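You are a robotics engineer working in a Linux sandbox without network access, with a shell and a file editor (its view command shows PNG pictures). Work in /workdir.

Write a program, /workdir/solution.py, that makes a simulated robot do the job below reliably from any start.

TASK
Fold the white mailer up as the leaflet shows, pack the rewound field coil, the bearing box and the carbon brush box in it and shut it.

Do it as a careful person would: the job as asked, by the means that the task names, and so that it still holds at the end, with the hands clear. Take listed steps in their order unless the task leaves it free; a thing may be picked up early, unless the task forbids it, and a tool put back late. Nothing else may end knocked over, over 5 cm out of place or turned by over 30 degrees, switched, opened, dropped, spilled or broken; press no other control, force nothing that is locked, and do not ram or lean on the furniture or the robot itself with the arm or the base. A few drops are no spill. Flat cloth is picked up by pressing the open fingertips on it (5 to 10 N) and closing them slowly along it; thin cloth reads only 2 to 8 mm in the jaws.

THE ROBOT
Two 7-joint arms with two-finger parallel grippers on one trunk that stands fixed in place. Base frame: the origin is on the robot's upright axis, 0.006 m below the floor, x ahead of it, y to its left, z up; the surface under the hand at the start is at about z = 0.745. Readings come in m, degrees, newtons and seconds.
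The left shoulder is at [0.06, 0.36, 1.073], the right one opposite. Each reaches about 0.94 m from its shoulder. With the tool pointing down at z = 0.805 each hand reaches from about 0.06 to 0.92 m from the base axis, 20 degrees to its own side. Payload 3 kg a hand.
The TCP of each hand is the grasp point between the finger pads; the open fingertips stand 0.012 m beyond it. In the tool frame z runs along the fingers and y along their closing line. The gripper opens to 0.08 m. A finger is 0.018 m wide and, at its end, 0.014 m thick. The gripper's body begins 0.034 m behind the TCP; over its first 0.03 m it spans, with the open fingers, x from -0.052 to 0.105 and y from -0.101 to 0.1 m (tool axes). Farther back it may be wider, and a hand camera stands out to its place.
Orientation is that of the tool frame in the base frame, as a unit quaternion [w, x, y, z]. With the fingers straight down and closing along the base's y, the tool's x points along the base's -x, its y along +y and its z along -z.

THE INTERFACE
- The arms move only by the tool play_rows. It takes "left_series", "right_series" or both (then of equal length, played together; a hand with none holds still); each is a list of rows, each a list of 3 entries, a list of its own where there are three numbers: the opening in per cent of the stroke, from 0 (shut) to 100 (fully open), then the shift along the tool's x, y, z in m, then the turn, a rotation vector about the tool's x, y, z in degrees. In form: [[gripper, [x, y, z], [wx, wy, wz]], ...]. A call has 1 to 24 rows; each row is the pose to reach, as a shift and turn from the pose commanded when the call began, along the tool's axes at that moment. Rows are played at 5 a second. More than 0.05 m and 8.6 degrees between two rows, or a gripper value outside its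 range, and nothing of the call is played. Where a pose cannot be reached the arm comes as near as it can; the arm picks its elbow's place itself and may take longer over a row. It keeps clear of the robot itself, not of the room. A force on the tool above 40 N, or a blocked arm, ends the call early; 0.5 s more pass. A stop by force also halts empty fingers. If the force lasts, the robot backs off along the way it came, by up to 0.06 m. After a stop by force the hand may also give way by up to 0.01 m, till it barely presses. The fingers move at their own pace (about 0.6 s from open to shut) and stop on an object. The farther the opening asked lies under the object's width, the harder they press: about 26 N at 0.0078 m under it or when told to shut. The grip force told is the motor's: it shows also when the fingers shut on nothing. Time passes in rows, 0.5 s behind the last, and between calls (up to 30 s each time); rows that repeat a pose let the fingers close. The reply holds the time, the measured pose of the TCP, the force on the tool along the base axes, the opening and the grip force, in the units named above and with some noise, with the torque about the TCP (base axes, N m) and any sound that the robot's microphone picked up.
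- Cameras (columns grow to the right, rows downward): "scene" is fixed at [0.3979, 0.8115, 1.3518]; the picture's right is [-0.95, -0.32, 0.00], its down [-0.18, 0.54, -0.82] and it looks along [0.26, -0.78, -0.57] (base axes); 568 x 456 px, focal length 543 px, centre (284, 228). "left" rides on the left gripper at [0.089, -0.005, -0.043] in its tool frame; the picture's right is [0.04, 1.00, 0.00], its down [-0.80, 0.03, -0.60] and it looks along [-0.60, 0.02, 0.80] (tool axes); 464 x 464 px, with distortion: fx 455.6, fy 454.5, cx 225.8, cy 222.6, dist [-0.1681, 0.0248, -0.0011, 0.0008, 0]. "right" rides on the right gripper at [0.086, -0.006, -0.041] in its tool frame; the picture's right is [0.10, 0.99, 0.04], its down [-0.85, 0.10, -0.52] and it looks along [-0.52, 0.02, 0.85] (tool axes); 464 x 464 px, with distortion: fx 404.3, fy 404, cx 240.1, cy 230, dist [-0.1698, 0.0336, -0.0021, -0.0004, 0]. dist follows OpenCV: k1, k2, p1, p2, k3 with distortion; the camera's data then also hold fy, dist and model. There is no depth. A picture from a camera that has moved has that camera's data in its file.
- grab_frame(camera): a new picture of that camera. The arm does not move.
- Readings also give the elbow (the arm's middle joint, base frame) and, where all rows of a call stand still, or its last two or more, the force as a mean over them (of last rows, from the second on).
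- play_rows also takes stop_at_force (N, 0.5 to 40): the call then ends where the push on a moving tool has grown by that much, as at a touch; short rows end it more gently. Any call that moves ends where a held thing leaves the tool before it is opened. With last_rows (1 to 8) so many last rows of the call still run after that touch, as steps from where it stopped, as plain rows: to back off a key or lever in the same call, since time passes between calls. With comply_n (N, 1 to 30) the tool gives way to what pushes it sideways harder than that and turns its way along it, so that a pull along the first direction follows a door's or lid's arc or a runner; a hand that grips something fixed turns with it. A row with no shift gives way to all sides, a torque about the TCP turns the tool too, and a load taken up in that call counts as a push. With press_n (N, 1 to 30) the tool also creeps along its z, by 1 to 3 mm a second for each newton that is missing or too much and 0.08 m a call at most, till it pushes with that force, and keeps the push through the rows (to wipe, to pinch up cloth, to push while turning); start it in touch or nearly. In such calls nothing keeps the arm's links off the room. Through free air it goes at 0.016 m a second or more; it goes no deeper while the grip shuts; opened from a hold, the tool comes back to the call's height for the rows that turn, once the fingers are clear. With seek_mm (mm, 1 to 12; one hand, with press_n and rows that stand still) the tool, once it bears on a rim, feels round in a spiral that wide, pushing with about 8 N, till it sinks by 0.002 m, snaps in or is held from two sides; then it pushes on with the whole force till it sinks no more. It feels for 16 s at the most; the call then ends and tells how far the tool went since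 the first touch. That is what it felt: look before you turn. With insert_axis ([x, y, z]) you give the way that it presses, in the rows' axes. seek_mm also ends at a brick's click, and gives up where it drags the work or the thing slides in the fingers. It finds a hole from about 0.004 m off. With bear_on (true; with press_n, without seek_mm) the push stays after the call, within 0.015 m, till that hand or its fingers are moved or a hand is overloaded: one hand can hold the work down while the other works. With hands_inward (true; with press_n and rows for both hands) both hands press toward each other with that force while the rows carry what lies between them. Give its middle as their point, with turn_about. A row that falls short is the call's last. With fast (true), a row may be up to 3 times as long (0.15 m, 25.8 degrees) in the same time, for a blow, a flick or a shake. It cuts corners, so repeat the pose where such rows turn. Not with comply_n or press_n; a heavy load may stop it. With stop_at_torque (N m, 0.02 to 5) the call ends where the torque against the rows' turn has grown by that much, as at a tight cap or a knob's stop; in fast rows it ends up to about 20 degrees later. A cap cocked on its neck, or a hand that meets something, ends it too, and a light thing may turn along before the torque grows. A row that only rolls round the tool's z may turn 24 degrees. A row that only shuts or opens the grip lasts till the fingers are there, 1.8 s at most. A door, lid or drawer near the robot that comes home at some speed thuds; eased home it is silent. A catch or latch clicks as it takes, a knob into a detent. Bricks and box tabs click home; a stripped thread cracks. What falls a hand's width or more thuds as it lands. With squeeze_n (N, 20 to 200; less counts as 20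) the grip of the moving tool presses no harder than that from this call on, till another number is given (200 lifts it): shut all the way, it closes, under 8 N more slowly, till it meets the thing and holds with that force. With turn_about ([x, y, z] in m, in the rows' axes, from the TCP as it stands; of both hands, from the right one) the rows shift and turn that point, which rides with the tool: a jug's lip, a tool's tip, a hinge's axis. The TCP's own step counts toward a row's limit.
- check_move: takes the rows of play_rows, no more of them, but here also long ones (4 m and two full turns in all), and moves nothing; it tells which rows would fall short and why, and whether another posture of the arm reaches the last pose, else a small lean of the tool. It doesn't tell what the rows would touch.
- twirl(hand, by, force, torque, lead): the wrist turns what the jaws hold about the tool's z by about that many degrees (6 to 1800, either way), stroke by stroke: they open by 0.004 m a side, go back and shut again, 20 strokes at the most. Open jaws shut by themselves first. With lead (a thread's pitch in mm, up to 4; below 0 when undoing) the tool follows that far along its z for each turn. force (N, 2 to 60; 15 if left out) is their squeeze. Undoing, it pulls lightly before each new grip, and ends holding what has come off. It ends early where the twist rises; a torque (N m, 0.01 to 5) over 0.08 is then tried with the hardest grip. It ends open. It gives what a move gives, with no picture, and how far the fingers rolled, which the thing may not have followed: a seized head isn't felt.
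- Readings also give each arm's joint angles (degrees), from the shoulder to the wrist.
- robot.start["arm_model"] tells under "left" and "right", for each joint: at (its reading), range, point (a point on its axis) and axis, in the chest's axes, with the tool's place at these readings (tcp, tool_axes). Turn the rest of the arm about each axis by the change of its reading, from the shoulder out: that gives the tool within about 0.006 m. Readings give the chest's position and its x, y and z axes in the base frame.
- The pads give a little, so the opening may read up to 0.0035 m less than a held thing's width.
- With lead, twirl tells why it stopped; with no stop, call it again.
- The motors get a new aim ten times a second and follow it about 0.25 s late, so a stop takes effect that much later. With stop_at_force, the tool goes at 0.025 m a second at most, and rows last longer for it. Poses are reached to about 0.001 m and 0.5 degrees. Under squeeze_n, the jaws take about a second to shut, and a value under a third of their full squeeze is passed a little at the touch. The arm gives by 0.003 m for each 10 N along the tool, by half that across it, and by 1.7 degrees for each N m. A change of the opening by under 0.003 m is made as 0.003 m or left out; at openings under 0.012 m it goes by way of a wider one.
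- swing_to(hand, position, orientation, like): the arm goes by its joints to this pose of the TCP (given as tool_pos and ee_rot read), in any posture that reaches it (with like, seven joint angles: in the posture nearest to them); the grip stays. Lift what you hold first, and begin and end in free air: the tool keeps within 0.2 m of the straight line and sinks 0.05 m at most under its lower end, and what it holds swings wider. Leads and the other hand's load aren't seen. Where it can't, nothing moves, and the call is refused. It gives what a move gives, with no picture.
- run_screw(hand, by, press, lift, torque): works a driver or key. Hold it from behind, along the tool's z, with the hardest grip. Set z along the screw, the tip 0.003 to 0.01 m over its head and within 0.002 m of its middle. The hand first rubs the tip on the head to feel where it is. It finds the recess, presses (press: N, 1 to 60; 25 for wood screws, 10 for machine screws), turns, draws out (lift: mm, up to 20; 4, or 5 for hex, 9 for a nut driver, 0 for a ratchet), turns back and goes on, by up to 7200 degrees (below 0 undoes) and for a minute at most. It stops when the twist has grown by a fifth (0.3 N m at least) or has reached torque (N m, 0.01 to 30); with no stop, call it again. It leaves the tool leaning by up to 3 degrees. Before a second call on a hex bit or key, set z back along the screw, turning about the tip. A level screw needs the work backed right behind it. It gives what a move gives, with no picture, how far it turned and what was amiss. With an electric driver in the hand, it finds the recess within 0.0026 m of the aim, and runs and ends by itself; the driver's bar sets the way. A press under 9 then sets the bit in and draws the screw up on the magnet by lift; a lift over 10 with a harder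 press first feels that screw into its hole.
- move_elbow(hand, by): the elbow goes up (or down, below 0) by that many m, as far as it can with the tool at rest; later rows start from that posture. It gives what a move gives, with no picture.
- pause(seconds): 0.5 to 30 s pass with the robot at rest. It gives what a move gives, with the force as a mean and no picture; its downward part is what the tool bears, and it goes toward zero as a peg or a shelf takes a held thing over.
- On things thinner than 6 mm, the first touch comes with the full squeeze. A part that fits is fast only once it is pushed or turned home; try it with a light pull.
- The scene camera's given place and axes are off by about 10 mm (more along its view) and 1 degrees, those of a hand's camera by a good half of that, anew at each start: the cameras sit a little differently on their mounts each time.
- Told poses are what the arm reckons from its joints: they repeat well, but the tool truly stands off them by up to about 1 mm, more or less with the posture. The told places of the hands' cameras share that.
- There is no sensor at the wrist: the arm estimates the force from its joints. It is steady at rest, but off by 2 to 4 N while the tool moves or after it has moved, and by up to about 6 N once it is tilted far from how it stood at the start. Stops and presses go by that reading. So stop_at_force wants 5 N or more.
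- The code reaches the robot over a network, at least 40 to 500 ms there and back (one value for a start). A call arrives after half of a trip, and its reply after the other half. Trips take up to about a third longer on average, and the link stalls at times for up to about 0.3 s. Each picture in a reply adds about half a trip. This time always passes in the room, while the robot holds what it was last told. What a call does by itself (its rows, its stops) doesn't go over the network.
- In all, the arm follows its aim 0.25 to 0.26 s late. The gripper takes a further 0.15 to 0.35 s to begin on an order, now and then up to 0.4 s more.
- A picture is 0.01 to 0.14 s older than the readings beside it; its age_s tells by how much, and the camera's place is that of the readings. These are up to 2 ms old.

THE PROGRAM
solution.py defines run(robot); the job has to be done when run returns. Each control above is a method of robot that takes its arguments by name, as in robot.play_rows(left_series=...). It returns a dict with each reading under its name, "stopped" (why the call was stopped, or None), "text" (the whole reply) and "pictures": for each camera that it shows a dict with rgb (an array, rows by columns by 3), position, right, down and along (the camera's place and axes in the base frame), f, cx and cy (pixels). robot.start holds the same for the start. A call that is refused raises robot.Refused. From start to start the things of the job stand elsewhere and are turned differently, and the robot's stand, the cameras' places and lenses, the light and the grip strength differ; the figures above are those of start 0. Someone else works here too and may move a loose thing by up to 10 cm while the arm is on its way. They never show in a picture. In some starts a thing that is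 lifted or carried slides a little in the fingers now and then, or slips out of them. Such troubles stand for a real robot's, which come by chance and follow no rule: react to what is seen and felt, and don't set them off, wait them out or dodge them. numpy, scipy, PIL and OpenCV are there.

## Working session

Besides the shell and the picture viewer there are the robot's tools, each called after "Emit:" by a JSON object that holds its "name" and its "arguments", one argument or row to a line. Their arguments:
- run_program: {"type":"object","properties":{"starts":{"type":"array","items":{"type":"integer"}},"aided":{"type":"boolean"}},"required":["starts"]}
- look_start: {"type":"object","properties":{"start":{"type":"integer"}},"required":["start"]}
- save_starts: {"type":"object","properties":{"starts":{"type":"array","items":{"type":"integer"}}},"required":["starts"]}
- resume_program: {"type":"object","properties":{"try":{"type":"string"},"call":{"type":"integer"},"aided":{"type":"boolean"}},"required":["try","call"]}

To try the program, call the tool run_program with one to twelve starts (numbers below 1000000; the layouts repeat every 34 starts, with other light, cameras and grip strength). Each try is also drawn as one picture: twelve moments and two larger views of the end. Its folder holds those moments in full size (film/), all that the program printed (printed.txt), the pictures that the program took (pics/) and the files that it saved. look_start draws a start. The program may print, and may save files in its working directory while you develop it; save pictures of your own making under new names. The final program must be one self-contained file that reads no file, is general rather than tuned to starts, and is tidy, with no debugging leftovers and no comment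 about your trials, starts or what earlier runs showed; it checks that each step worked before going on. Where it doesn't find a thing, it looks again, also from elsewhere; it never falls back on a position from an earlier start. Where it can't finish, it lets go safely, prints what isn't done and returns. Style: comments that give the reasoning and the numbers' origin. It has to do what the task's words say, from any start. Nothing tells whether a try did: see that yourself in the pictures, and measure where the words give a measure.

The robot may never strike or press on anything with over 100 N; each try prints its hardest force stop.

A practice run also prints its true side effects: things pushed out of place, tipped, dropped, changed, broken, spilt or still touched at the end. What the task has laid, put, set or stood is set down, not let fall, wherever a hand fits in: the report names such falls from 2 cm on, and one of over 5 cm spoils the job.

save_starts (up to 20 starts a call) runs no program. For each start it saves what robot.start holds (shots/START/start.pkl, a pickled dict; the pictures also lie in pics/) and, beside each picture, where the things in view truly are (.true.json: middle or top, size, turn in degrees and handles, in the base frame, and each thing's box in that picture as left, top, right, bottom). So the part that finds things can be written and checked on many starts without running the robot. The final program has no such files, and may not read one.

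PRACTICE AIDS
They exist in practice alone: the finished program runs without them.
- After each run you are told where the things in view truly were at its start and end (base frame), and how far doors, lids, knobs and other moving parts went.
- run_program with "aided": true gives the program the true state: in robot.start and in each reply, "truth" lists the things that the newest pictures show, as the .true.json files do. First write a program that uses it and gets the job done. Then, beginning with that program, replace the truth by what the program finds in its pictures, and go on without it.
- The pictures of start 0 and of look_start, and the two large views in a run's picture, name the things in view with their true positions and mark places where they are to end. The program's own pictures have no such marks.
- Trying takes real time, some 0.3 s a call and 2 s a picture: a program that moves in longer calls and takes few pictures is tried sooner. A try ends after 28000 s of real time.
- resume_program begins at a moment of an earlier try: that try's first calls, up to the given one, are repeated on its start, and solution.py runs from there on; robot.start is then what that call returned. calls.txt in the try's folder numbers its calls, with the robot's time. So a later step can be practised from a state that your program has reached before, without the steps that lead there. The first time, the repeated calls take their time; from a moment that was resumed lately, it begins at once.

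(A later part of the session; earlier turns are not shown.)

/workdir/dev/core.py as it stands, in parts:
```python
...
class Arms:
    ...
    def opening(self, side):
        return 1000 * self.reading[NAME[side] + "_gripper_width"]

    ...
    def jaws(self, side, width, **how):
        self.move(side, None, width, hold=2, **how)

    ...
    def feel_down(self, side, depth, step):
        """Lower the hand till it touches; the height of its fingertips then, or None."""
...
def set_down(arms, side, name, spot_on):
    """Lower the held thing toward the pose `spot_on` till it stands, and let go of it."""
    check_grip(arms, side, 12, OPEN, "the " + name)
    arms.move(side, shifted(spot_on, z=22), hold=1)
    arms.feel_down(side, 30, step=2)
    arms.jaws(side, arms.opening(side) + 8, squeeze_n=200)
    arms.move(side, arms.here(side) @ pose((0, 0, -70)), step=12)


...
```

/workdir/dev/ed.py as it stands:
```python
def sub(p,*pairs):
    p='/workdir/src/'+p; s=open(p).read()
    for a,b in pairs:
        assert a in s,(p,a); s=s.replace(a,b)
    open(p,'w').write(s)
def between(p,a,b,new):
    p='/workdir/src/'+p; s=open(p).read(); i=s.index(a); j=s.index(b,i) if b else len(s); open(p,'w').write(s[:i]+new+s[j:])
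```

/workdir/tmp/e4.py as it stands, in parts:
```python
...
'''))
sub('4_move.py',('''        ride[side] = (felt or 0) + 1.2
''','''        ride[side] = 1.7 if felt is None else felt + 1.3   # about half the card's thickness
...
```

Emit:
{"name": "run_program", "arguments": {
  "starts": [149,142,91],
  "aided": true
}}

```text
start 149: the program ran to its end; ended at 821 s after 371 calls; force stops 1, the hardest at 40 N; side effects: none; picture: runs/109_start149/film.png
truly, at the start (base frame, m): white mailer middle [0.528, 0.073, 0.743], turned -109.0 degrees; rewound field coil middle [0.743, -0.128, 0.751], turned 141.0 degrees; white mailer inside top [0.532, 0.071, 0.745], turned -109.0 degrees; bearing box middle [0.663, 0.416, 0.751], turned -28.0 degrees; carbon brush box middle [0.598, -0.215, 0.751], turned -19.0 degrees; white mailer left front ear middle [0.481, 0.218, 0.743], turned to -0.0 degrees (shut 90.0, open 0.0); white mailer left outer wall middle [0.57, 0.196, 0.743], turned to 0.0 degrees (shut 90.0, open 0.0); white mailer left wall top middle [0.581, 0.229, 0.743], turned to 0.0 degrees (shut 90.0, open 0.0); white mailer front wall middle [0.44, 0.102, 0.743], turned to 0.0 degrees (shut 90.0, open 0.0); white mailer left inner wall middle [0.592, 0.261, 0.743], turned to 0.0 degrees (shut 90.0, open 0.0); white mailer right inner wall middle [0.464, -0.116, 0.743], turned to 0.0 degrees (shut 90.0, open 0.0); white mailer left back ear middle [0.654, 0.159, 0.743], turned to 0.0 degrees (shut 90.0, open 0.0); white mailer right wall top middle [0.475, -0.084, 0.743], turned to 0.0 degrees (shut 90.0, open 0.0); white mailer right outer wall middle [0.487, -0.051, 0.743], turned to 0.0 degrees (shut 90.0, open 0.0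); white mailer back wall middle [0.617, 0.043, 0.743], turned to -0.0 degrees (shut 90.0, open 0.0); white mailer right back ear middle [0.576, -0.073, 0.743], turned to 0.0 degrees (shut 90.0, open 0.0)
truly, at the end (base frame, m): white mailer left wall top middle [0.536, 0.096, 0.806], turned to 89.9 degrees (shut 90.0, open 0.0); white mailer right wall top middle [0.544, -0.094, 0.806], turned to 90.2 degrees (shut 90.0, open 0.0); white mailer right lid wing middle [0.543, -0.087, 0.781], turned to 89.0 degrees (shut 90.0, open 0.0); white mailer left lid wing middle [0.536, 0.086, 0.781], turned to 93.4 degrees (shut 90.0, open 0.0); white mailer left outer wall middle [0.536, 0.099, 0.775], turned to 89.6 degrees (shut 90.0, open 0.0); white mailer right outer wall middle [0.544, -0.098, 0.775], turned to 89.6 degrees (shut 90.0, open 0.0); white mailer left inner wall middle [0.536, 0.092, 0.775], turned to 89.4 degrees (shut 90.0, open 0.0); white mailer right inner wall middle [0.544, -0.091, 0.775], turned to 89.1 degrees (shut 90.0, open 0.0); white mailer lid middle [0.54, 0.001, 0.804], turned to 90.7 degrees (shut 90.0, open 0.0); white mailer tuck flap middle [0.481, -0.002, 0.774], turned to 89.0 degrees (shut 90.0, open 0.0); white mailer front wall middle [0.478, -0.002, 0.775], turned to 89.2 degrees (shut 90.0, open 0.0); white mailer back wall middle [0.601, 0.003, 0.775], turned to 91.2 degrees (shut 90.0, open 0.0)
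truly, parts that move: white mailer left front ear turns from 90 (shut) to 0 (open) degrees: -0 at the start, -0.4 to 160.6 on the way, 89.5 at the end; white mailer left outer wall turns from 90 (shut) to 0 (open) degrees: 0 at the start, -0.4 to 90.4 on the way, 89.6 at the end; white mailer left wall top turns from 90 (shut) to 0 (open) degrees: 0 at the start, -0.1 to 99.5 on the way, 89.9 at the end; white mailer front wall turns from 90 (shut) to 0 (open) degrees: 0 at the start, 0 to 134 on the way, 89.2 at the end; white mailer left inner wall turns from 90 (shut) to 0 (open) degrees: 0 at the start, 0 to 104.3 on the way, 89.4 at the end; white mailer right inner wall turns from 90 (shut) to 0 (open) degrees: 0 at the start, 0 to 105.1 on the way, 89.1 at the end; white mailer left back ear turns from 90 (shut) to 0 (open) degrees: 0 at the start, 0 to 159.8 on the way, 89.6 at the end; white mailer right wall top turns from 90 (shut) to 0 (open) degrees: 0 at the start, -0.1 to 99.2 on the way, 90.2 at the end
While making room where the carbon brush box lies: the right hand does not hold the carbon brush box
While folding the back wall up: stopped in row 7 (left hand): the held thing left the tool; the commanded pose is now the measured one
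While packing the carbon brush box: stopped in row 1 (right hand): the force on the tool passed its limit at 40 N (the readings are from after the stop); the commanded pose is now the measured one
The mailer is folded, packed and shut.

start 142: the program ran to its end; ended at 903 s after 369 calls; force stops 0; side effects: none; picture: runs/109_start142/film.png
truly, at the start (base frame, m): white mailer middle [0.477, 0.139, 0.749], turned -81.0 degrees; rewound field coil middle [0.66, 0.495, 0.756], turned -75.0 degrees; white mailer inside top [0.481, 0.14, 0.751], turned -81.0 degrees; bearing box middle [0.551, -0.143, 0.756], turned -41.0 degrees; carbon brush box middle [0.547, -0.302, 0.756], turned 60.0 degrees; white mailer right inner wall middle [0.507, -0.058, 0.749], turned to 0.0 degrees (shut 90.0, open 0.0); white mailer right wall top middle [0.502, -0.024, 0.749], turned to 0.0 degrees (shut 90.0, open 0.0); white mailer right back ear middle [0.586, 0.032, 0.749], turned to 0.0 degrees (shut 90.0, open 0.0); white mailer right outer wall middle [0.496, 0.011, 0.749], turned to 0.0 degrees (shut 90.0, open 0.0); white mailer right lid wing middle [0.677, 0.058, 0.749], turned to 0.0 degrees (shut 90.0, open 0.0); white mailer left outer wall middle [0.457, 0.268, 0.749], turned to 0.0 degrees (shut 90.0, open 0.0); white mailer left back ear middle [0.549, 0.274, 0.749], turned to 0.0 degrees (shut 90.0, open 0.0); white mailer left wall top middle [0.452, 0.302, 0.749], turned to 0.0 degrees (shut 90.0, open 0.0); white mailer left inner wall middle [0.447, 0.336, 0.749], turned to 0.0 degrees (shut 90.0, open 0.0); white mailer back wall middle [0.569, 0.153, 0.749], turned to -0.0 degrees (shut 90.0, open 0.0); white mailer left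 front ear middle [0.368, 0.246, 0.749], turned to -0.0 degrees (shut 90.0, open 0.0)
truly, at the end (base frame, m): white mailer left wall top middle [0.498, 0.096, 0.812], turned to 89.6 degrees (shut 90.0, open 0.0); white mailer right wall top middle [0.514, -0.094, 0.812], turned to 90.1 degrees (shut 90.0, open 0.0); white mailer right lid wing middle [0.514, -0.086, 0.786], turned to 89.1 degrees (shut 90.0, open 0.0); white mailer left lid wing middle [0.499, 0.086, 0.786], turned to 94.1 degrees (shut 90.0, open 0.0); white mailer left outer wall middle [0.498, 0.099, 0.781], turned to 89.6 degrees (shut 90.0, open 0.0); white mailer right outer wall middle [0.515, -0.097, 0.781], turned to 89.6 degrees (shut 90.0, open 0.0); white mailer left inner wall middle [0.498, 0.092, 0.781], turned to 89.8 degrees (shut 90.0, open 0.0); white mailer right inner wall middle [0.514, -0.09, 0.781], turned to 89.3 degrees (shut 90.0, open 0.0); white mailer lid middle [0.506, 0.001, 0.81], turned to 91.0 degrees (shut 90.0, open 0.0); white mailer front wall middle [0.444, -0.005, 0.78], turned to 89.2 degrees (shut 90.0, open 0.0); white mailer tuck flap middle [0.447, -0.004, 0.779], turned to 88.6 degrees (shut 90.0, open 0.0); white mailer back wall middle [0.567, 0.006, 0.781], turned to 91.2 degrees (shut 90.0, open 0.0)
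truly, parts that move: white mailer right inner wall turns from 90 (shut) to 0 (open) degrees: 0 at the start, 0 to 106.3 on the way, 89.3 at the end; white mailer right wall top turns from 90 (shut) to 0 (open) degrees: 0 at the start, -0.1 to 99.2 on the way, 90.1 at the end; white mailer right back ear turns from 90 (shut) to 0 (open) degrees: 0 at the start, -0.3 to 121.9 on the way, 89.6 at the end; white mailer right outer wall turns from 90 (shut) to 0 (open) degrees: 0 at the start, -0.1 to 90.9 on the way, 89.6 at the end; white mailer right lid wing turns from 90 (shut) to 0 (open) degrees: 0 at the start, -0.4 to 172 on the way, 89.1 at the end; white mailer left outer wall turns from 90 (shut) to 0 (open) degrees: 0 at the start, -1.4 to 90.4 on the way, 89.6 at the end; white mailer left back ear turns from 90 (shut) to 0 (open) degrees: 0 at the start, -0.1 to 161 on the way, 89.6 at the end; white mailer left wall top turns from 90 (shut) to 0 (open) degrees: 0 at the start, -0.1 to 99.4 on the way, 89.6 at the end
While making room where the bearing box lies: the right hand does not hold the bearing box
While making room where the bearing box lies: the right hand does not hold the bearing box
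The mailer is folded, packed and shut.

start 91: the program ran to its end; ended at 855 s after 380 calls; force stops 0; side effects: none; picture: runs/109_start91/film.png
truly, at the start (base frame, m): white mailer middle [0.564, 0.174, 0.751], turned 113.0 degrees; rewound field coil middle [0.597, -0.23, 0.758], turned -149.0 degrees; white mailer inside top [0.56, 0.173, 0.752], turned 113.0 degrees; bearing box middle [0.393, 0.496, 0.757], turned 56.0 degrees; carbon brush box middle [0.38, -0.117, 0.758], turned -14.0 degrees; white mailer right inner wall middle [0.487, 0.358, 0.751], turned to -0.0 degrees (shut 90.0, open 0.0); white mailer right wall top middle [0.5, 0.326, 0.751], turned to -0.0 degrees (shut 90.0, open 0.0); white mailer right outer wall middle [0.514, 0.294, 0.751], turned to -0.0 degrees (shut 90.0, open 0.0); white mailer right front ear middle [0.601, 0.323, 0.751], turned to -0.0 degrees (shut 90.0, open 0.0); white mailer right back ear middle [0.432, 0.252, 0.751], turned to -0.0 degrees (shut 90.0, open 0.0); white mailer front wall middle [0.65, 0.21, 0.751], turned to -0.0 degrees (shut 90.0, open 0.0); white mailer left lid wing middle [0.435, 0.001, 0.751], turned to -0.0 degrees (shut 90.0, open 0.0); white mailer right lid wing middle [0.35, 0.205, 0.751], turned to -0.0 degrees (shut 90.0, open 0.0); white mailer back wall middle [0.478, 0.138, 0.751], turned to -0.0 degrees (shut 90.0, open 0.0); white mailer left back ear middle [0.526, 0.026, 0.751], turned to -0.0 degrees (shut 90.0, open 0.0); white mailer tuck flap middle [0.313, 0.069, 0.751], turned to 0.0 degrees (shut 90.0, open 0.0)
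truly, at the end (base frame, m): white mailer right wall top middle [0.441, -0.093, 0.814], turned to 90.6 degrees (shut 90.0, open 0.0); white mailer left wall top middle [0.429, 0.097, 0.814], turned to 89.9 degrees (shut 90.0, open 0.0); white mailer right lid wing middle [0.44, -0.084, 0.788], turned to 91.3 degrees (shut 90.0, open 0.0); white mailer left lid wing middle [0.43, 0.088, 0.788], turned to 92.9 degrees (shut 90.0, open 0.0); white mailer right outer wall middle [0.441, -0.096, 0.782], turned to 89.6 degrees (shut 90.0, open 0.0); white mailer left outer wall middle [0.429, 0.1, 0.782], turned to 89.6 degrees (shut 90.0, open 0.0); white mailer right inner wall middle [0.44, -0.089, 0.783], turned to 88.8 degrees (shut 90.0, open 0.0); white mailer left inner wall middle [0.429, 0.093, 0.783], turned to 89.4 degrees (shut 90.0, open 0.0); white mailer lid middle [0.435, 0.002, 0.811], turned to 91.0 degrees (shut 90.0, open 0.0); white mailer front wall middle [0.373, -0.002, 0.782], turned to 89.2 degrees (shut 90.0, open 0.0); white mailer tuck flap middle [0.376, -0.001, 0.781], turned to 88.6 degrees (shut 90.0, open 0.0); white mailer back wall middle [0.496, 0.006, 0.782], turned to 91.2 degrees (shut 90.0, open 0.0)
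truly, parts that move: white mailer right inner wall turns from 90 (shut) to 0 (open) degrees: -0 at the start, -0.1 to 109.8 on the way, 88.8 at the end; white mailer right wall top turns from 90 (shut) to 0 (open) degrees: -0 at the start, -0.1 to 99.2 on the way, 90.6 at the end; white mailer right outer wall turns from 90 (shut) to 0 (open) degrees: -0 at the start, -0.2 to 91.9 on the way, 89.6 at the end; white mailer right front ear turns from 90 (shut) to 0 (open) degrees: -0 at the start, -0.2 to 133.6 on the way, 89.5 at the end; white mailer right back ear turns from 90 (shut) to 0 (open) degrees: -0 at the start, -1.1 to 129.3 on the way, 89.6 at the end; white mailer front wall turns from 90 (shut) to 0 (open) degrees: -0 at the start, -0 to 134.2 on the way, 89.2 at the end; white mailer left lid wing turns from 90 (shut) to 0 (open) degrees: -0 at the start, -0 to 172 on the way, 92.9 at the end; white mailer right lid wing turns from 90 (shut) to 0 (open) degrees: -0 at the start, -0.5 to 172 on the way, 91.3 at the end
While packing the bearing box: the left hand does not hold the bearing box
While packing the bearing box: the left hand does not hold the bearing box
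The mailer is folded, packed and shut.
```

```bash
cd /workdir && cp dev/solution_108.py solution.py; for d in runs/109_*; do echo $d; grep -B5 -A4 "passed its limit\|blocked" $d/out.txt | cut -c1-220; grep "^##" $d/out.txt | cut -c1-150; done
```

```text
runs/109_start142
## While making room where the bearing box lies: the right hand does not hold the bearing box
## While making room where the bearing box lies: the right hand does not hold the bearing box
## The mailer is folded, packed and shut.
runs/109_start149
306 pick_up:58 R[417,499,46 F-1,1,-1 g35.6/17N] 
307 pack:97 R[-2,-3,95 F0,0,1 g35.6/18N] box 0,1,0/0,0,1 
308 set_down:66 R[-3,-3,36 F0,1,1 g35.6/18N] 
309 set_down:67 R[-3,-3,21 F0,1,1 g35.6/17N] 
310 set_down:67 R[-2,-3,21 F2,-1,5 g35.6/17N] 
   ! 311 {'stopped': 'stopped in row 1 (right hand): the force on the tool passed its limit at 40 N (the readings are from after the stop); the commanded pose is now the measured one'}
311 set_down:67 R[-2,-3,21 F0,1,0 g35.6/18N] 
## While packing the carbon brush box: stopped in row 1 (right hand): the force on the tool passed its limit at 40 N (the readings are from after the stop); the commanded pose is now the measured one
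312 let_go:60 R[-2,-3,21 F0,1,1 g35.2/29N] 
313 let_go:62 R[-2,-3,21 F0,1,0 g70.2] 
314 let_go:65 R[-2,-4,106 F1,1,-1 g70.2] 
315 let_go:67 R[416,-154,321 F0,0,0 g70.2] box 0,0,0/0,0,1 
## While making room where the carbon brush box lies: the right hand does not hold the carbon brush box
## While folding the back wall up: stopped in row 7 (left hand): the held thing left the tool; the commanded pose is now the measured one
## While packing the carbon brush box: stopped in row 1 (right hand): the force on the tool passed its limit at 40 N (the readings are from after the 
## The mailer is folded, packed and shut.
runs/109_start91
## While packing the bearing box: the left hand does not hold the bearing box
## While packing the bearing box: the left hand does not hold the bearing box
## The mailer is folded, packed and shut.
```

```bash
cd /workdir && grep -n "fold_front" runs/109_start149/out.txt | tail -1; awk '/fold_front/{f=1} f{print} /fold_ear/{exit}' runs/109_start149/out.txt | cut -c1-240; echo; sed -n 8,50p runs/109_start142/out.txt | cut -c1-200
```

```text
84:98 fold_front:81 R[44,25,72 F1,1,2 g79.6] box -1,2,0/0,0,0 
90 fold_front:72 L[-57,-146,102 F0,1,-1 g0.0/24N] R[44,24,100 F0,3,2 g79.6] 
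91 press_down:27 R[44,26,16 F0,2,2 g79.6] 
92 press_down:28 R[44,26,9 F4,-2,22 g79.6] 
93 fold_front:75 L[-57,-146,12 F0,1,0 g0.0/24N] 
94 fold_front:76 L[-56,-134,-18 F1,0,-1 g0.0/24N] 
95 fold_front:78 L[-57,-127,-4 F0,-2,-4 g0.0/24N] box -1,2,0/0,0,0 F=12
96 fold_front:79 L[-49,-36,39 F1,-2,2 g0.0/23N] box -1,3,0/0,0,0 F=134
97 fold_front:80 L[-50,-119,93 F0,0,-2 g0.0/24N] F=69
98 fold_front:81 R[44,25,72 F1,1,2 g79.6] box -1,2,0/0,0,0 
99 views_from:86 L[-169,-30,299 F1,0,-1 g80.1] R[169,-30,298 F1,0,-1 g79.6] 
== 101 watch q0.86 1s moved 0,2,-0d err -0.9,0.6,-0.5/0.4 F=69
103 fold_back:96 R[205,157,151 F4,0,1 g79.6] box -1,1,0/0,0,0 
104 pinch_front_wall:45 L[-55,-62,66 F0,-1,0 g70.0] 
105 pinch_front_wall:46 L[-56,-62,42 F0,0,-1 g70.0] 
106 pinch_front_wall:47 L[-55,-61,44 F0,1,2 g2.9/31N] F=88
   ! 107 {'stopped': 'stopped in row 7 (left hand): the held thing left the tool; the commanded pose is now the measured one'}
107 fold_back:2 L[-59,-69,82 F0,0,-2 g0.0/21N] box -13,30,0/0,0,-5 F=69
## While folding the back wall up: stopped in row 7 (left hand): the held thing left the tool; the commanded pose is now the measured one
108 let_go:60 L[-59,-69,82 F0,0,-2 g0.0/21N] 
109 let_go:65 L[-76,-70,164 F1,0,-1 g0.0/20N] 
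110 let_go:67 L[-421,-254,321 F0,0,-1 g0.0/21N] 
111 let_go:60 R[202,148,150 F4,1,1 g79.6] 
112 let_go:62 R[202,148,150 F4,1,1 g79.6] 
113 let_go:65 R[256,181,194 F2,3,1 g79.6] 
114 let_go:67 R[395,-50,321 F1,0,-1 g79.6] 
115 views_from:86 L[-169,-30,298 F0,0,0 g80.1] R[169,-30,298 F0,0,-1 g79.6] 
   ~ 118 right 51,-26,-32,145,-12,56,-35 > 18,-22,-1,145,5,55,-48 -0.1,0.0,0.1
== 118 watch q0.87 4s moved -13,29,-5d err -0.4,0.9,-0.5/0.2 
120 fold_back:96 R[206,157,151 F2,1,3 g79.6] box 0,1,0/0,0,0 
121 pinch_front_wall:45 L[-55,-62,65 F-1,1,0 g70.0] 
122 pinch_front_wall:46 L[-54,-62,42 F0,1,0 g70.0] 
123 pinch_front_wall:47 L[-54,-61,45 F0,1,2 g2.9/31N] box 0,2,0/0,0,0 F=88
124 fold_back:2 L[-64,-62,89 F0,0,-1 g2.9/31N] box 0,6,57/-5,-16,-2 F=84 li=4 lt=4
125 fold_back:3 R[116,156,70 F4,3,2 g79.6] box 0,6,57/-5,-16,-3 
126 fold_back:5 L[-55,-62,45 F0,-2,7 g2.9/30N] R[116,151,145 F1,1,1 g79.6] box -2,3,25/23,0,-1 rw=4 B=3 F=112 li=1 lt=1
127 fold_back:7 R[116,168,110 F3,2,2 g2.9/31N] box -2,2,26/24,0,-1 rw=0
128 fold_back:9 R[117,62,132 F5,5,2 g2.9/31N] box -2,5,1/1,0,-2 B=86 L=4 F=90
129 fold_back:11 L[-54,-61,44 F2,-1,5 g2.9/31N] R[118,62,133 F6,3,2 g2.9/31N] box -50,-7,1/1,0,15 L=1
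130 fold_back:13 R[117,62,130 F5,3,6 g2.9/31N] box -50,-7,0/0,0,15 B=88
131 fold_back:14 L[-54,-62,45 F2,-1,-1 g50.2] box -50,-9,0/0,0,16 F=69
132 fold_back:15 L[-205,-61,81 F1,1,-2 g80.1] box -50,-10,0/0,0,16 
133 press_down:27 L[-199,1,12 F0,-1,-1 g80.1] 
134 press_down:28 L[-199,1,6 F1,-5,18 g80.1] 
135 fold_back:17 R[117,-34,90 F4,0,2 g2.9/31N] box -50,-11,0/0,0,16 B=134
136 fold_back:18 R[116,117,117 F4,-1,2 g2.9/31N] box -50,-10,0/0,0,16 B=63
137 fold_back:19 R[116,118,118 F3,0,2 g60.5] 
138 fold_back:20 R[164,133,148 F3,0,2 g60.5] box -50,-11,0/0,0,16 
140 views_from:86 L[-169,-30,298 F0,1,-2 g80.1] R[169,-30,298 F0,-1,1 g80.1] box -1,-2,0/0,0,0 
   ~ 143 left -16,-14,37,134,16,56,-56 > 20,-11,2,135,6,54,-48 -0.1,-0.2,-0.2
== 143 watch q0.73 1s moved 0,-4,0d err -0.7,1.5,-0.5/-0.2 B=63
144 press_down:27 L[-201,0,12 F1,0,-1 g80.1] box -1,1,0/0,0,0 
145 press_down:28 L[-201,0,6 F0,-3,14 g79.9] 
147 fold_ear:41 R[134,102,20 F1,1,1 g0.0/24N] 

13 feel_bench:3 R[60,634,3 F-1,-1,2 g0.0/30N] 
14 feel_bench:4 R[60,634,63 F-1,-2,0 g0.0/30N] 
== 14 calibrate q0.99 at -137,476,8d err -1.8,1.3,-0.6/0.5
15 look_at:33 L[-486,649,274 F-1,0,0 g79.9] R[420,399,317 F-1,-1,0 g0.0/31N] box -2,1,-1/0,0,0 
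== 16 look field -492,658,14 err 3,-2,-1d
17 look_at:33 L[-420,400,317 F0,1,1 g79.9] R[143,545,273 F1,-2,-2 g79.9] box -2,2,-1/0,0,1 
== 18 look box 142,548,49 err -1,-3,0d
19 pick_up:53 R[142,548,28 F1,-1,3 g70.9] box -2,1,-1/0,0,0 
20 pick_up:54 R[142,548,7 F-2,-1,2 g70.9] 
21 pick_up:56 R[142,548,7 F-2,-1,2 g0.0/8N] 
## While making room where the bearing box lies: the right hand does not hold the bearing box
22 let_go:60 R[142,548,7 F-2,-1,2 g0.0/8N] 
23 let_go:65 R[142,547,92 F0,-1,-1 g0.0/8N] 
24 let_go:67 R[419,400,315 F0,-2,0 g0.0/8N] 
25 let_go:60 L[-420,400,318 F-1,0,0 g79.9] 
26 let_go:62 L[-420,400,318 F-1,0,0 g79.9] 
27 let_go:65 L[-420,400,403 F0,2,1 g79.9] box -2,2,-1/0,0,1 
28 let_go:67 L[-420,400,315 F-1,1,2 g79.9] box -2,1,-1/0,0,0 
   ~ 29 right 27,-44,-33,152,-24,69,11 > -14,-37,3,153,2,64,-12 0.2,-0.3,0.0
30 look_at:33 L[-420,400,318 F0,2,0 g79.9] R[143,548,273 F0,-2,1 g79.9] box -2,2,-1/0,0,1 
== 31 look box 110,629,144 err 0,-6,-0d
32 pick_up:53 R[111,629,27 F0,-2,1 g70.9] box -2,1,-1/0,0,0 
33 pick_up:54 R[111,629,6 F0,-2,1 g70.9] 
34 pick_up:56 R[111,629,5 F1,-2,1 g45.0/19N] 
35 pick_up:58 R[111,628,43 F1,-1,-2 g45.0/19N] 
   ! 36 {'stopped': 'stopped in row 9 (right hand): the held thing left the tool; the commanded pose is now the measured one'}
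37 park:74 R[330,700,45 F-1,-2,1 g0.0/23N] box -2,2,-1/0,0,1 
## While making room where the bearing box lies: the right hand does not hold the bearing box
38 let_go:60 R[330,700,45 F-1,-2,0 g0.0/23N] 
39 let_go:65 R[330,700,130 F-1,-2,0 g0.0/23N] 
40 let_go:67 R[421,400,315 F0,-1,0 g0.0/23N] box -2,1,-1/0,0,0 
41 let_go:60 L[-420,400,318 F-2,0,1 g79.9] 
42 let_go:62 L[-420,400,318 F-2,0,1 g79.9] 
43 let_go:65 L[-420,400,403 F-1,1,-1 g79.9] box -2,2,-1/0,0,1 
44 let_go:67 L[-420,400,315 F-1,0,1 g79.9] box -2,1,-1/0,0,0 
45 look_at:33 L[-420,400,318 F-1,1,1 g79.9] R[330,675,272 F0,-1,-1 g79.6] 
== 46 look box 236,668,156 err 2,-3,-0d
47 pick_up:53 R[236,668,29 F0,-2,-1 g70.6] box -2,2,-1/0,0,1 
48 pick_up:54 R[236,668,7 F2,-1,1 g70.6] 
49 pick_up:56 R[236,668,7 F2,-1,1 g44.6/19N] 
50 pick_up:58 R[237,668,45 F0,-1,-1 g44.6/20N] 
51 park:74 R[331,700,44 F0,0,-1 g44.6/19N] 
52 set_down:66 R[330,700,29 F-1,0,0 g44.6/20N] 
```

```bash
cd /workdir && python3 - <<'E'
import sys; sys.path.insert(0,'dev')
from ed import sub
sub('4_move.py',('''    arms.feel_down(side, 30, step=2)
    arms.jaws(side, arms.opening(side) + 8, squeeze_n=200)
''','''    with suppress(Setback):   # a stop by force is a touch too
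        arms.feel_down(side, 30, step=2)
    arms.jaws(side, arms.opening(side) + 8, squeeze_n=200)   # any wider, they would shove its neighbours
'''))
E
./build; cp dev/core.py solution.py; cp dev/core.py dev/solution_110.py; grep -n -A9 "^def set_down" solution.py; python3 -m pyflakes solution.py 2>&1 | head
```

```text
863:def set_down(arms, side, name, spot_on):
864-    """Lower the held thing toward the pose `spot_on` till it stands, and let go of it."""
865-    check_grip(arms, side, 12, OPEN, "the " + name)
866-    arms.move(side, shifted(spot_on, z=22), hold=1)
867-    with suppress(Setback):   # a stop by force is a touch too
868-        arms.feel_down(side, 30, step=2)
869-    arms.jaws(side, arms.opening(side) + 8, squeeze_n=200)   # any wider, they would shove its neighbours
870-    arms.move(side, arms.here(side) @ pose((0, 0, -70)), step=12)
871-
872-
python3.13: No module named pyflakes
```

Emit:
{"name": "run_program", "arguments": {
  "starts": [306,307,309,311,313,314,316,317,318,320]
}}

```text
start 306: the program ran to its end; ended at 856 s after 354 calls; force stops 0; side effects: none; picture: runs/110_start306/film.png
truly, at the start (base frame, m): white mailer middle [0.568, 0.105, 0.747], turned -121.0 degrees; rewound field coil middle [0.58, -0.238, 0.755], turned 170.0 degrees; white mailer inside top [0.572, 0.103, 0.748], turned -121.0 degrees; bearing box middle [0.807, 0.404, 0.754], turned 81.0 degrees; carbon brush box middle [0.709, -0.158, 0.754], turned -80.0 degrees; white mailer right inner wall middle [0.465, -0.065, 0.747], turned to 0.0 degrees (shut 90.0, open 0.0); white mailer right back ear middle [0.583, -0.047, 0.747], turned to 0.0 degrees (shut 90.0, open 0.0); white mailer right wall top middle [0.483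, -0.036, 0.747], turned to 0.0 degrees (shut 90.0, open 0.0); white mailer left front ear middle [0.553, 0.257, 0.747], turned to -0.0 degrees (shut 90.0, open 0.0); white mailer right lid wing middle [0.67, -0.085, 0.747], turned to 0.0 degrees (shut 90.0, open 0.0); white mailer front wall middle [0.489, 0.153, 0.747], turned to 0.0 degrees (shut 90.0, open 0.0); white mailer right outer wall middle [0.501, -0.006, 0.747], turned to 0.0 degrees (shut 90.0, open 0.0); white mailer left outer wall middle [0.636, 0.216, 0.747], turned to 0.0 degrees (shut 90.0, open 0.0); white mailer left wall top middle [0.654, 0.246, 0.747], turned to 0.0 degrees (shut 90.0, open 0.0); white mailer left inner wall middle [0.671, 0.275, 0.747], turned to 0.0 degrees (shut 90.0, open 0.0); white mailer right front ear middle [0.427, 0.048, 0.747], turned to -0.0 degrees (shut 90.0, open 0.0)
truly, at the end (base frame, m): white mailer left wall top middle [0.539, 0.095, 0.81], turned to 90.1 degrees (shut 90.0, open 0.0); white mailer right wall top middle [0.544, -0.095, 0.81], turned to 90.3 degrees (shut 90.0, open 0.0); white mailer left lid wing middle [0.539, 0.086, 0.784], turned to 93.3 degrees (shut 90.0, open 0.0); white mailer right lid wing middle [0.544, -0.087, 0.784], turned to 89.1 degrees (shut 90.0, open 0.0); white mailer left outer wall middle [0.539, 0.099, 0.779], turned to 89.6 degrees (shut 90.0, open 0.0); white mailer right outer wall middle [0.544, -0.098, 0.779], turned to 89.6 degrees (shut 90.0, open 0.0); white mailer left inner wall middle [0.539, 0.092, 0.779], turned to 89.2 degrees (shut 90.0, open 0.0); white mailer right inner wall middle [0.544, -0.091, 0.779], turned to 89.1 degrees (shut 90.0, open 0.0); white mailer lid middle [0.542, 0.0, 0.808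], turned to 91.0 degrees (shut 90.0, open 0.0); white mailer front wall middle [0.479, -0.001, 0.778], turned to 89.2 degrees (shut 90.0, open 0.0); white mailer tuck flap middle [0.482, -0.001, 0.777], turned to 88.6 degrees (shut 90.0, open 0.0); white mailer back wall middle [0.602, 0.002, 0.779], turned to 91.2 degrees (shut 90.0, open 0.0)
truly, parts that move: white mailer right inner wall turns from 90 (shut) to 0 (open) degrees: 0 at the start, 0 to 107 on the way, 89.1 at the end; white mailer right back ear turns from 90 (shut) to 0 (open) degrees: 0 at the start, -0.2 to 128.2 on the way, 89.6 at the end; white mailer right wall top turns from 90 (shut) to 0 (open) degrees: 0 at the start, -0.1 to 99.3 on the way, 90.3 at the end; white mailer left front ear turns from 90 (shut) to 0 (open) degrees: -0 at the start, -0.2 to 161.1 on the way, 89.5 at the end; white mailer right lid wing turns from 90 (shut) to 0 (open) degrees: 0 at the start, -0.2 to 172 on the way, 89.1 at the end; white mailer front wall turns from 90 (shut) to 0 (open) degrees: 0 at the start, 0 to 133.2 on the way, 89.2 at the end; white mailer right outer wall turns from 90 (shut) to 0 (open) degrees: 0 at the start, -0.1 to 91.8 on the way, 89.6 at the end; white mailer left outer wall turns from 90 (shut) to 0 (open) degrees: 0 at the start, -0.7 to 90.4 on the way, 89.6 at the end
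While packing the rewound field coil: a finger came down on something at the rewound field coil
The mailer is folded, packed and shut.

start 307: the program ran to its end; ended at 867 s after 373 calls; force stops 0; side effects: none; picture: runs/110_start307/film.png
truly, at the start (base frame, m): white mailer middle [0.734, 0.108, 0.744], turned 97.0 degrees; rewound field coil middle [0.611, 0.308, 0.752], turned 174.0 degrees; white mailer inside top [0.73, 0.108, 0.746], turned 97.0 degrees; bearing box middle [0.642, -0.301, 0.752], turned -50.0 degrees; carbon brush box middle [0.559, -0.231, 0.751], turned 47.0 degrees; white mailer right lid wing middle [0.536, 0.194, 0.744], turned to -0.0 degrees (shut 90.0, open 0.0); white mailer left lid wing middle [0.564, -0.025, 0.744], turned to -0.0 degrees (shut 90.0, open 0.0); white mailer left back ear middle [0.659, -0.025, 0.744], turned to -0.0 degrees (shut 90.0, open 0.0); white mailer tuck flap middle [0.464, 0.073, 0.744], turned to 0.0 degrees (shut 90.0, open 0.0); white mailer lid middle [0.551, 0.084, 0.744], turned to -0.0 degrees (shut 90.0, open 0.0); white mailer left inner wall middle [0.76, -0.089, 0.744], turned to -0.0 degrees (shut 90.0, open 0.0); white mailer right back ear middle [0.627, 0.218, 0.744], turned to -0.0 degrees (shut 90.0, open 0.0); white mailer left wall top middle [0.755, -0.055, 0.744], turned to -0.0 degrees (shut 90.0, open 0.0); white mailer back wall middle [0.642, 0.096, 0.744], turned to 0.0 degrees (shut 90.0, open 0.0); white mailer left outer wall middle [0.751, -0.021, 0.744], turned to 0.0 degrees (shut 90.0, open 0.0); white mailer right outer wall middle [0.717, 0.237, 0.744], turned to 0.0 degrees (shut 90.0, open 0.0)
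truly, at the end (base frame, m): white mailer left wall top middle [0.531, 0.097, 0.807], turned to 89.8 degrees (shut 90.0, open 0.0); white mailer right wall top middle [0.545, -0.093, 0.807], turned to 89.9 degrees (shut 90.0, open 0.0); white mailer left lid wing middle [0.532, 0.088, 0.782], turned to 93.0 degrees (shut 90.0, open 0.0); white mailer right lid wing middle [0.544, -0.085, 0.782], turned to 89.1 degrees (shut 90.0, open 0.0); white mailer left outer wall middle [0.531, 0.1, 0.776], turned to 89.6 degrees (shut 90.0, open 0.0); white mailer right outer wall middle [0.545, -0.096, 0.776], turned to 89.6 degrees (shut 90.0, open 0.0); white mailer left inner wall middle [0.531, 0.093, 0.776], turned to 89.6 degrees (shut 90.0, open 0.0); white mailer right inner wall middle [0.544, -0.089, 0.776], turned to 89.4 degrees (shut 90.0, open 0.0); white mailer lid middle [0.538, 0.002, 0.805], turned to 91.0 degrees (shut 90.0, open 0.0); white mailer front wall middle [0.476, -0.003, 0.776], turned to 89.2 degrees (shut 90.0, open 0.0); white mailer tuck flap middle [0.479, -0.002, 0.775], turned to 88.6 degrees (shut 90.0, open 0.0); white mailer back wall middle [0.598, 0.006, 0.776], turned to 91.2 degrees (shut 90.0, open 0.0)
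truly, parts that move: white mailer right lid wing turns from 90 (shut) to 0 (open) degrees: -0 at the start, -0 to 172 on the way, 89.1 at the end; white mailer left lid wing turns from 90 (shut) to 0 (open) degrees: -0 at the start, -0 to 172 on the way, 93 at the end; white mailer left back ear turns from 90 (shut) to 0 (open) degrees: -0 at the start, -0.5 to 159.5 on the way, 89.6 at the end; white mailer tuck flap turns from 90 (shut) to 0 (open) degrees: 0 at the start, -0.9 to 113.1 on the way, 88.6 at the end; white mailer lid turns from 90 (shut) to 0 (open) degrees: -0 at the start, -1 to 91 on the way, 91 at the end; white mailer left inner wall turns from 90 (shut) to 0 (open) degrees: -0 at the start, -0 to 109.8 on the way, 89.6 at the end; white mailer right back ear turns from 90 (shut) to 0 (open) degrees: -0 at the start, -0.5 to 128.3 on the way, 89.6 at the end; white mailer left wall top turns from 90 (shut) to 0 (open) degrees: -0 at the start, -0.1 to 99.4 on the way, 89.8 at the end
While making room where the rewound field coil lies: the left hand does not hold the rewound field coil
The mailer is folded, packed and shut.

start 309: the program ran to its end; ended at 888 s after 400 calls; force stops 0; side effects: none; picture: runs/110_start309/film.png
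truly, at the start (base frame, m): white mailer middle [0.573, 0.029, 0.738], turned -86.0 degrees; rewound field coil middle [0.665, 0.396, 0.746], turned -65.0 degrees; white mailer inside top [0.577, 0.029, 0.739], turned -86.0 degrees; bearing box middle [0.654, -0.335, 0.745], turned 16.0 degrees; carbon brush box middle [0.542, -0.275, 0.745], turned -79.0 degrees; white mailer left inner wall middle [0.56, 0.227, 0.738], turned to 0.0 degrees (shut 90.0, open 0.0); white mailer left wall top middle [0.562, 0.193, 0.738], turned to 0.0 degrees (shut 90.0, open 0.0); white mailer left outer wall middle [0.565, 0.158, 0.738], turned to 0.0 degrees (shut 90.0, open 0.0); white mailer left back ear middle [0.657, 0.157, 0.738], turned to 0.0 degrees (shut 90.0, open 0.0); white mailer right inner wall middle [0.587, -0.17, 0.738], turned to 0.0 degrees (shut 90.0, open 0.0); white mailer left front ear middle [0.474, 0.145, 0.738], turned to -0.0 degrees (shut 90.0, open 0.0); white mailer left lid wing middle [0.751, 0.151, 0.738], turned to 0.0 degrees (shut 90.0, open 0.0); white mailer right wall top middle [0.585, -0.136, 0.738], turned to 0.0 degrees (shut 90.0, open 0.0); white mailer right front ear middle [0.49, -0.1, 0.738], turned to -0.0 degrees (shut 90.0, open 0.0); white mailer right outer wall middle [0.582, -0.101, 0.738], turned to 0.0 degrees (shut 90.0, open 0.0); white mailer back wall middle [0.666, 0.035, 0.738], turned to -0.0 degrees (shut 90.0, open 0.0)
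truly, at the end (base frame, m): white mailer left wall top middle [0.538, 0.1, 0.801], turned to 90.1 degrees (shut 90.0, open 0.0); white mailer right wall top middle [0.549, -0.09, 0.801], turned to 90.3 degrees (shut 90.0, open 0.0); white mailer right lid wing middle [0.548, -0.082, 0.775], turned to 89.1 degrees (shut 90.0, open 0.0); white mailer left lid wing middle [0.538, 0.091, 0.775], turned to 92.9 degrees (shut 90.0, open 0.0); white mailer left outer wall middle [0.537, 0.103, 0.77], turned to 89.6 degrees (shut 90.0, open 0.0); white mailer right outer wall middle [0.549, -0.093, 0.77], turned to 89.6 degrees (shut 90.0, open 0.0); white mailer left inner wall middle [0.538, 0.096, 0.77], turned to 89.3 degrees (shut 90.0, open 0.0); white mailer right inner wall middle [0.549, -0.086, 0.77], turned to 89.0 degrees (shut 90.0, open 0.0); white mailer lid middle [0.543, 0.005, 0.799], turned to 91.0 degrees (shut 90.0, open 0.0); white mailer front wall middle [0.481, 0.001, 0.769], turned to 89.2 degrees (shut 90.0, open 0.0); white mailer tuck flap middle [0.484, 0.002, 0.768], turned to 88.6 degrees (shut 90.0, open 0.0); white mailer back wall middle [0.604, 0.009, 0.77], turned to 91.2 degrees (shut 90.0, open 0.0)
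truly, parts that move: white mailer left inner wall turns from 90 (shut) to 0 (open) degrees: 0 at the start, 0 to 104.5 on the way, 89.3 at the end; white mailer left wall top turns from 90 (shut) to 0 (open) degrees: 0 at the start, -0.1 to 99.3 on the way, 90.1 at the end; white mailer left outer wall turns from 90 (shut) to 0 (open) degrees: 0 at the start, -0.7 to 90.4 on the way, 89.6 at the end; white mailer left back ear turns from 90 (shut) to 0 (open) degrees: 0 at the start, 0 to 159.5 on the way, 89.6 at the end; white mailer right inner wall turns from 90 (shut) to 0 (open) degrees: 0 at the start, 0 to 101.6 on the way, 89 at the end; white mailer left front ear turns from 90 (shut) to 0 (open) degrees: -0 at the start, -0.2 to 160.7 on the way, 89.5 at the end; white mailer left lid wing turns from 90 (shut) to 0 (open) degrees: 0 at the start, 0 to 172 on the way, 92.9 at the end; white mailer right wall top turns from 90 (shut) to 0 (open) degrees: 0 at the start, -0.1 to 99.4 on the way, 90.3 at the end
While making room where the bearing box lies: the right hand does not hold the bearing box
While making room where the carbon brush box lies: the right hand does not hold the carbon brush box
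While packing the rewound field coil: the left hand does not hold the rewound field coil
While packing the carbon brush box: the right hand does not hold the carbon brush box
The mailer is folded, packed and shut.

start 311: the program ran to its end; ended at 788 s after 349 calls; force stops 0; side effects: none; picture: runs/110_start311/film.png
truly, at the start (base frame, m): white mailer middle [0.415, -0.077, 0.743], turned -65.0 degrees; rewound field coil middle [0.454, 0.406, 0.75], turned 53.0 degrees; white mailer inside top [0.418, -0.075, 0.745], turned -65.0 degrees; bearing box middle [0.374, -0.344, 0.751], turned -121.0 degrees; carbon brush box middle [0.474, -0.284, 0.753], turned 17.0 degrees; white mailer left lid wing middle [0.537, 0.101, 0.743], turned to 0.0 degrees (shut 90.0, open 0.0); white mailer tuck flap middle [0.662, 0.037, 0.743], turned to -0.0 degrees (shut 90.0, open 0.0); white mailer lid middle [0.582, 0.0, 0.743], turned to -0.0 degrees (shut 90.0, open 0.0); white mailer left back ear middle [0.447, 0.073, 0.743], turned to 0.0 degrees (shut 90.0, open 0.0); white mailer back wall middle [0.499, -0.038, 0.743], turned to -0.0 degrees (shut 90.0, open 0.0); mailer leaflet middle [0.866, -0.028, 0.874], turned -88.0 degrees; white mailer right lid wing middle [0.629, -0.1, 0.743], turned to 0.0 degrees (shut 90.0, open 0.0); white mailer right inner wall middle [0.497, -0.258, 0.743], turned to 0.0 degrees (shut 90.0, open 0.0); white mailer left outer wall middle [0.36, 0.042, 0.743], turned to 0.0 degrees (shut 90.0, open 0.0); white mailer left wall top middle [0.346, 0.073, 0.743], turned to 0.0 degrees (shut 90.0, open 0.0); white mailer left inner wall middle [0.332, 0.105, 0.743], turned to 0.0 degrees (shut 90.0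, open 0.0)
truly, at the end (base frame, m): white mailer left wall top middle [0.437, 0.098, 0.806], turned to 89.7 degrees (shut 90.0, open 0.0); white mailer right wall top middle [0.45, -0.092, 0.806], turned to 89.4 degrees (shut 90.0, open 0.0); white mailer left lid wing middle [0.438, 0.088, 0.78], turned to 93.0 degrees (shut 90.0, open 0.0); white mailer right lid wing middle [0.45, -0.084, 0.78], turned to 89.1 degrees (shut 90.0, open 0.0); white mailer left outer wall middle [0.437, 0.101, 0.775], turned to 89.6 degrees (shut 90.0, open 0.0); white mailer right outer wall middle [0.45, -0.096, 0.775], turned to 89.6 degrees (shut 90.0, open 0.0); white mailer left inner wall middle [0.438, 0.094, 0.775], turned to 89.6 degrees (shut 90.0, open 0.0); white mailer right inner wall middle [0.45, -0.088, 0.775], turned to 90.0 degrees (shut 90.0, open 0.0); white mailer lid middle [0.444, 0.003, 0.804], turned to 90.9 degrees (shut 90.0, open 0.0); white mailer front wall middle [0.382, -0.001, 0.774], turned to 89.2 degrees (shut 90.0, open 0.0); white mailer tuck flap middle [0.385, -0.001, 0.774], turned to 88.7 degrees (shut 90.0, open 0.0); white mailer back wall middle [0.504, 0.007, 0.775], turned to 91.2 degrees (shut 90.0, open 0.0)
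truly, parts that move: white mailer left lid wing turns from 90 (shut) to 0 (open) degrees: 0 at the start, 0 to 172 on the way, 93 at the end; white mailer tuck flap turns from 90 (shut) to 0 (open) degrees: -0 at the start, -0.3 to 113.9 on the way, 88.7 at the end; white mailer lid turns from 90 (shut) to 0 (open) degrees: -0 at the start, -0.6 to 90.9 on the way, 90.9 at the end; white mailer left back ear turns from 90 (shut) to 0 (open) degrees: 0 at the start, 0 to 161.5 on the way, 89.6 at the end; white mailer back wall turns from 90 (shut) to 0 (open) degrees: -0 at the start, -0 to 91.2 on the way, 91.2 at the end; white mailer right lid wing turns from 90 (shut) to 0 (open) degrees: 0 at the start, 0 to 172 on the way, 89.1 at the end; white mailer right inner wall turns from 90 (shut) to 0 (open) degrees: 0 at the start, 0 to 109.8 on the way, 90 at the end; white mailer left outer wall turns from 90 (shut) to 0 (open) degrees: 0 at the start, -0.4 to 90.4 on the way, 89.6 at the end
The mailer is folded, packed and shut.

start 313: the program ran to its end; ended at 747 s after 345 calls; force stops 0; side effects: none; picture: runs/110_start313/film.png
truly, at the start (base frame, m): white mailer middle [0.584, 0.042, 0.74], turned -122.0 degrees; rewound field coil middle [0.544, 0.424, 0.747], turned 119.0 degrees; white mailer inside top [0.588, 0.04, 0.741], turned -122.0 degrees; bearing box middle [0.677, -0.128, 0.75], turned -9.0 degrees; carbon brush box middle [0.524, -0.247, 0.748], turned -141.0 degrees; white mailer left front ear middle [0.572, 0.195, 0.74], turned to -0.0 degrees (shut 90.0, open 0.0); white mailer left inner wall middle [0.69, 0.211, 0.74], turned to -0.0 degrees (shut 90.0, open 0.0); white mailer left wall top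 middle [0.672, 0.182, 0.74], turned to -0.0 degrees (shut 90.0, open 0.0); white mailer left outer wall middle [0.653, 0.152, 0.74], turned to -0.0 degrees (shut 90.0, open 0.0); white mailer front wall middle [0.506, 0.092, 0.74], turned to 0.0 degrees (shut 90.0, open 0.0); white mailer left back ear middle [0.727, 0.097, 0.739], turned to 0.0 degrees (shut 90.0, open 0.0); white mailer right inner wall middle [0.478, -0.126, 0.74], turned to 0.0 degrees (shut 90.0, open 0.0); white mailer right back ear middle [0.597, -0.11, 0.74], turned to 0.0 degrees (shut 90.0, open 0.0); white mailer right wall top middle [0.496, -0.097, 0.74], turned to -0.0 degrees (shut 90.0, open 0.0); white mailer right lid wing middle [0.682, -0.15, 0.739], turned to -0.0 degrees (shut 90.0, open 0.0); white mailer right outer wall middle [0.515, -0.068, 0.74], turned to 0.0 degrees (shut 90.0, open 0.0)
truly, at the end (base frame, m): white mailer left wall top middle [0.539, 0.096, 0.803], turned to 89.6 degrees (shut 90.0, open 0.0); white mailer right wall top middle [0.552, -0.094, 0.803], turned to 89.7 degrees (shut 90.0, open 0.0); white mailer left lid wing middle [0.54, 0.086, 0.777], turned to 92.4 degrees (shut 90.0, open 0.0); white mailer right lid wing middle [0.552, -0.087, 0.777], turned to 89.1 degrees (shut 90.0, open 0.0); white mailer left outer wall middle [0.539, 0.099, 0.771], turned to 89.6 degrees (shut 90.0, open 0.0); white mailer left inner wall middle [0.539, 0.092, 0.772], turned to 89.8 degrees (shut 90.0, open 0.0); white mailer right outer wall middle [0.552, -0.098, 0.771], turned to 89.6 degrees (shut 90.0, open 0.0); white mailer right inner wall middle [0.552, -0.091, 0.772], turned to 89.7 degrees (shut 90.0, open 0.0); white mailer lid middle [0.546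, 0.001, 0.8], turned to 91.0 degrees (shut 90.0, open 0.0); white mailer front wall middle [0.484, -0.004, 0.771], turned to 89.2 degrees (shut 90.0, open 0.0); white mailer tuck flap middle [0.487, -0.004, 0.77], turned to 88.6 degrees (shut 90.0, open 0.0); white mailer back wall middle [0.606, 0.005, 0.771], turned to 91.2 degrees (shut 90.0, open 0.0)
truly, parts that move: white mailer left front ear turns from 90 (shut) to 0 (open) degrees: -0 at the start, -0.2 to 161.5 on the way, 89.5 at the end; white mailer left inner wall turns from 90 (shut) to 0 (open) degrees: -0 at the start, -0 to 109.7 on the way, 89.8 at the end; white mailer left wall top turns from 90 (shut) to 0 (open) degrees: -0 at the start, -0.1 to 99.4 on the way, 89.6 at the end; white mailer left outer wall turns from 90 (shut) to 0 (open) degrees: -0 at the start, -1.3 to 90.4 on the way, 89.6 at the end; white mailer front wall turns from 90 (shut) to 0 (open) degrees: 0 at the start, 0 to 133.2 on the way, 89.2 at the end; white mailer left back ear turns from 90 (shut) to 0 (open) degrees: 0 at the start, 0 to 161.3 on the way, 89.6 at the end; white mailer right inner wall turns from 90 (shut) to 0 (open) degrees: 0 at the start, 0 to 109.8 on the way, 89.7 at the end; white mailer right back ear turns from 90 (shut) to 0 (open) degrees: 0 at the start, 0 to 135.6 on the way, 89.6 at the end
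While packing the bearing box: the right hand does not hold the bearing box
The mailer is folded, packed and shut.

start 314: the program ran to its end; ended at 711 s after 332 calls; force stops 0; side effects: none; picture: runs/110_start314/film.png
truly, at the start (base frame, m): white mailer middle [0.574, 0.042, 0.734], turned -103.0 degrees; rewound field coil middle [0.67, -0.11, 0.744], turned -164.0 degrees; white mailer inside top [0.578, 0.042, 0.736], turned -103.0 degrees; bearing box middle [0.514, 0.491, 0.741], turned 34.0 degrees; carbon brush box middle [0.474, -0.087, 0.744], turned 90.0 degrees; white mailer left front ear middle [0.512, 0.182, 0.734], turned to -0.0 degrees (shut 90.0, open 0.0); white mailer left inner wall middle [0.618, 0.237, 0.734], turned to -0.0 degrees (shut 90.0, open 0.0); white mailer left wall top middle [0.61, 0.203, 0.734], turned to -0.0 degrees (shut 90.0, open 0.0); white mailer left outer wall middle [0.603, 0.169, 0.734], turned to -0.0 degrees (shut 90.0, open 0.0); white mailer right outer wall middle [0.546, -0.084, 0.734], turned to -0.0 degrees (shut 90.0, open 0.0); white mailer right wall top middle [0.538, -0.118, 0.734], turned to 0.0 degrees (shut 90.0, open 0.0); white mailer right inner wall middle [0.531, -0.152, 0.734], turned to 0.0 degrees (shut 90.0, open 0.0); white mailer right front ear middle [0.458, -0.057, 0.734], turned to -0.0 degrees (shut 90.0, open 0.0); white mailer right back ear middle [0.637, -0.097, 0.734], turned to -0.0 degrees (shut 90.0, open 0.0); white mailer front wall middle [0.484, 0.063, 0.734], turned to 0.0 degrees (shut 90.0, open 0.0); white mailer left back ear middle [0.691, 0.142, 0.734], turned to 0.0 degrees (shut 90.0, open 0.0)
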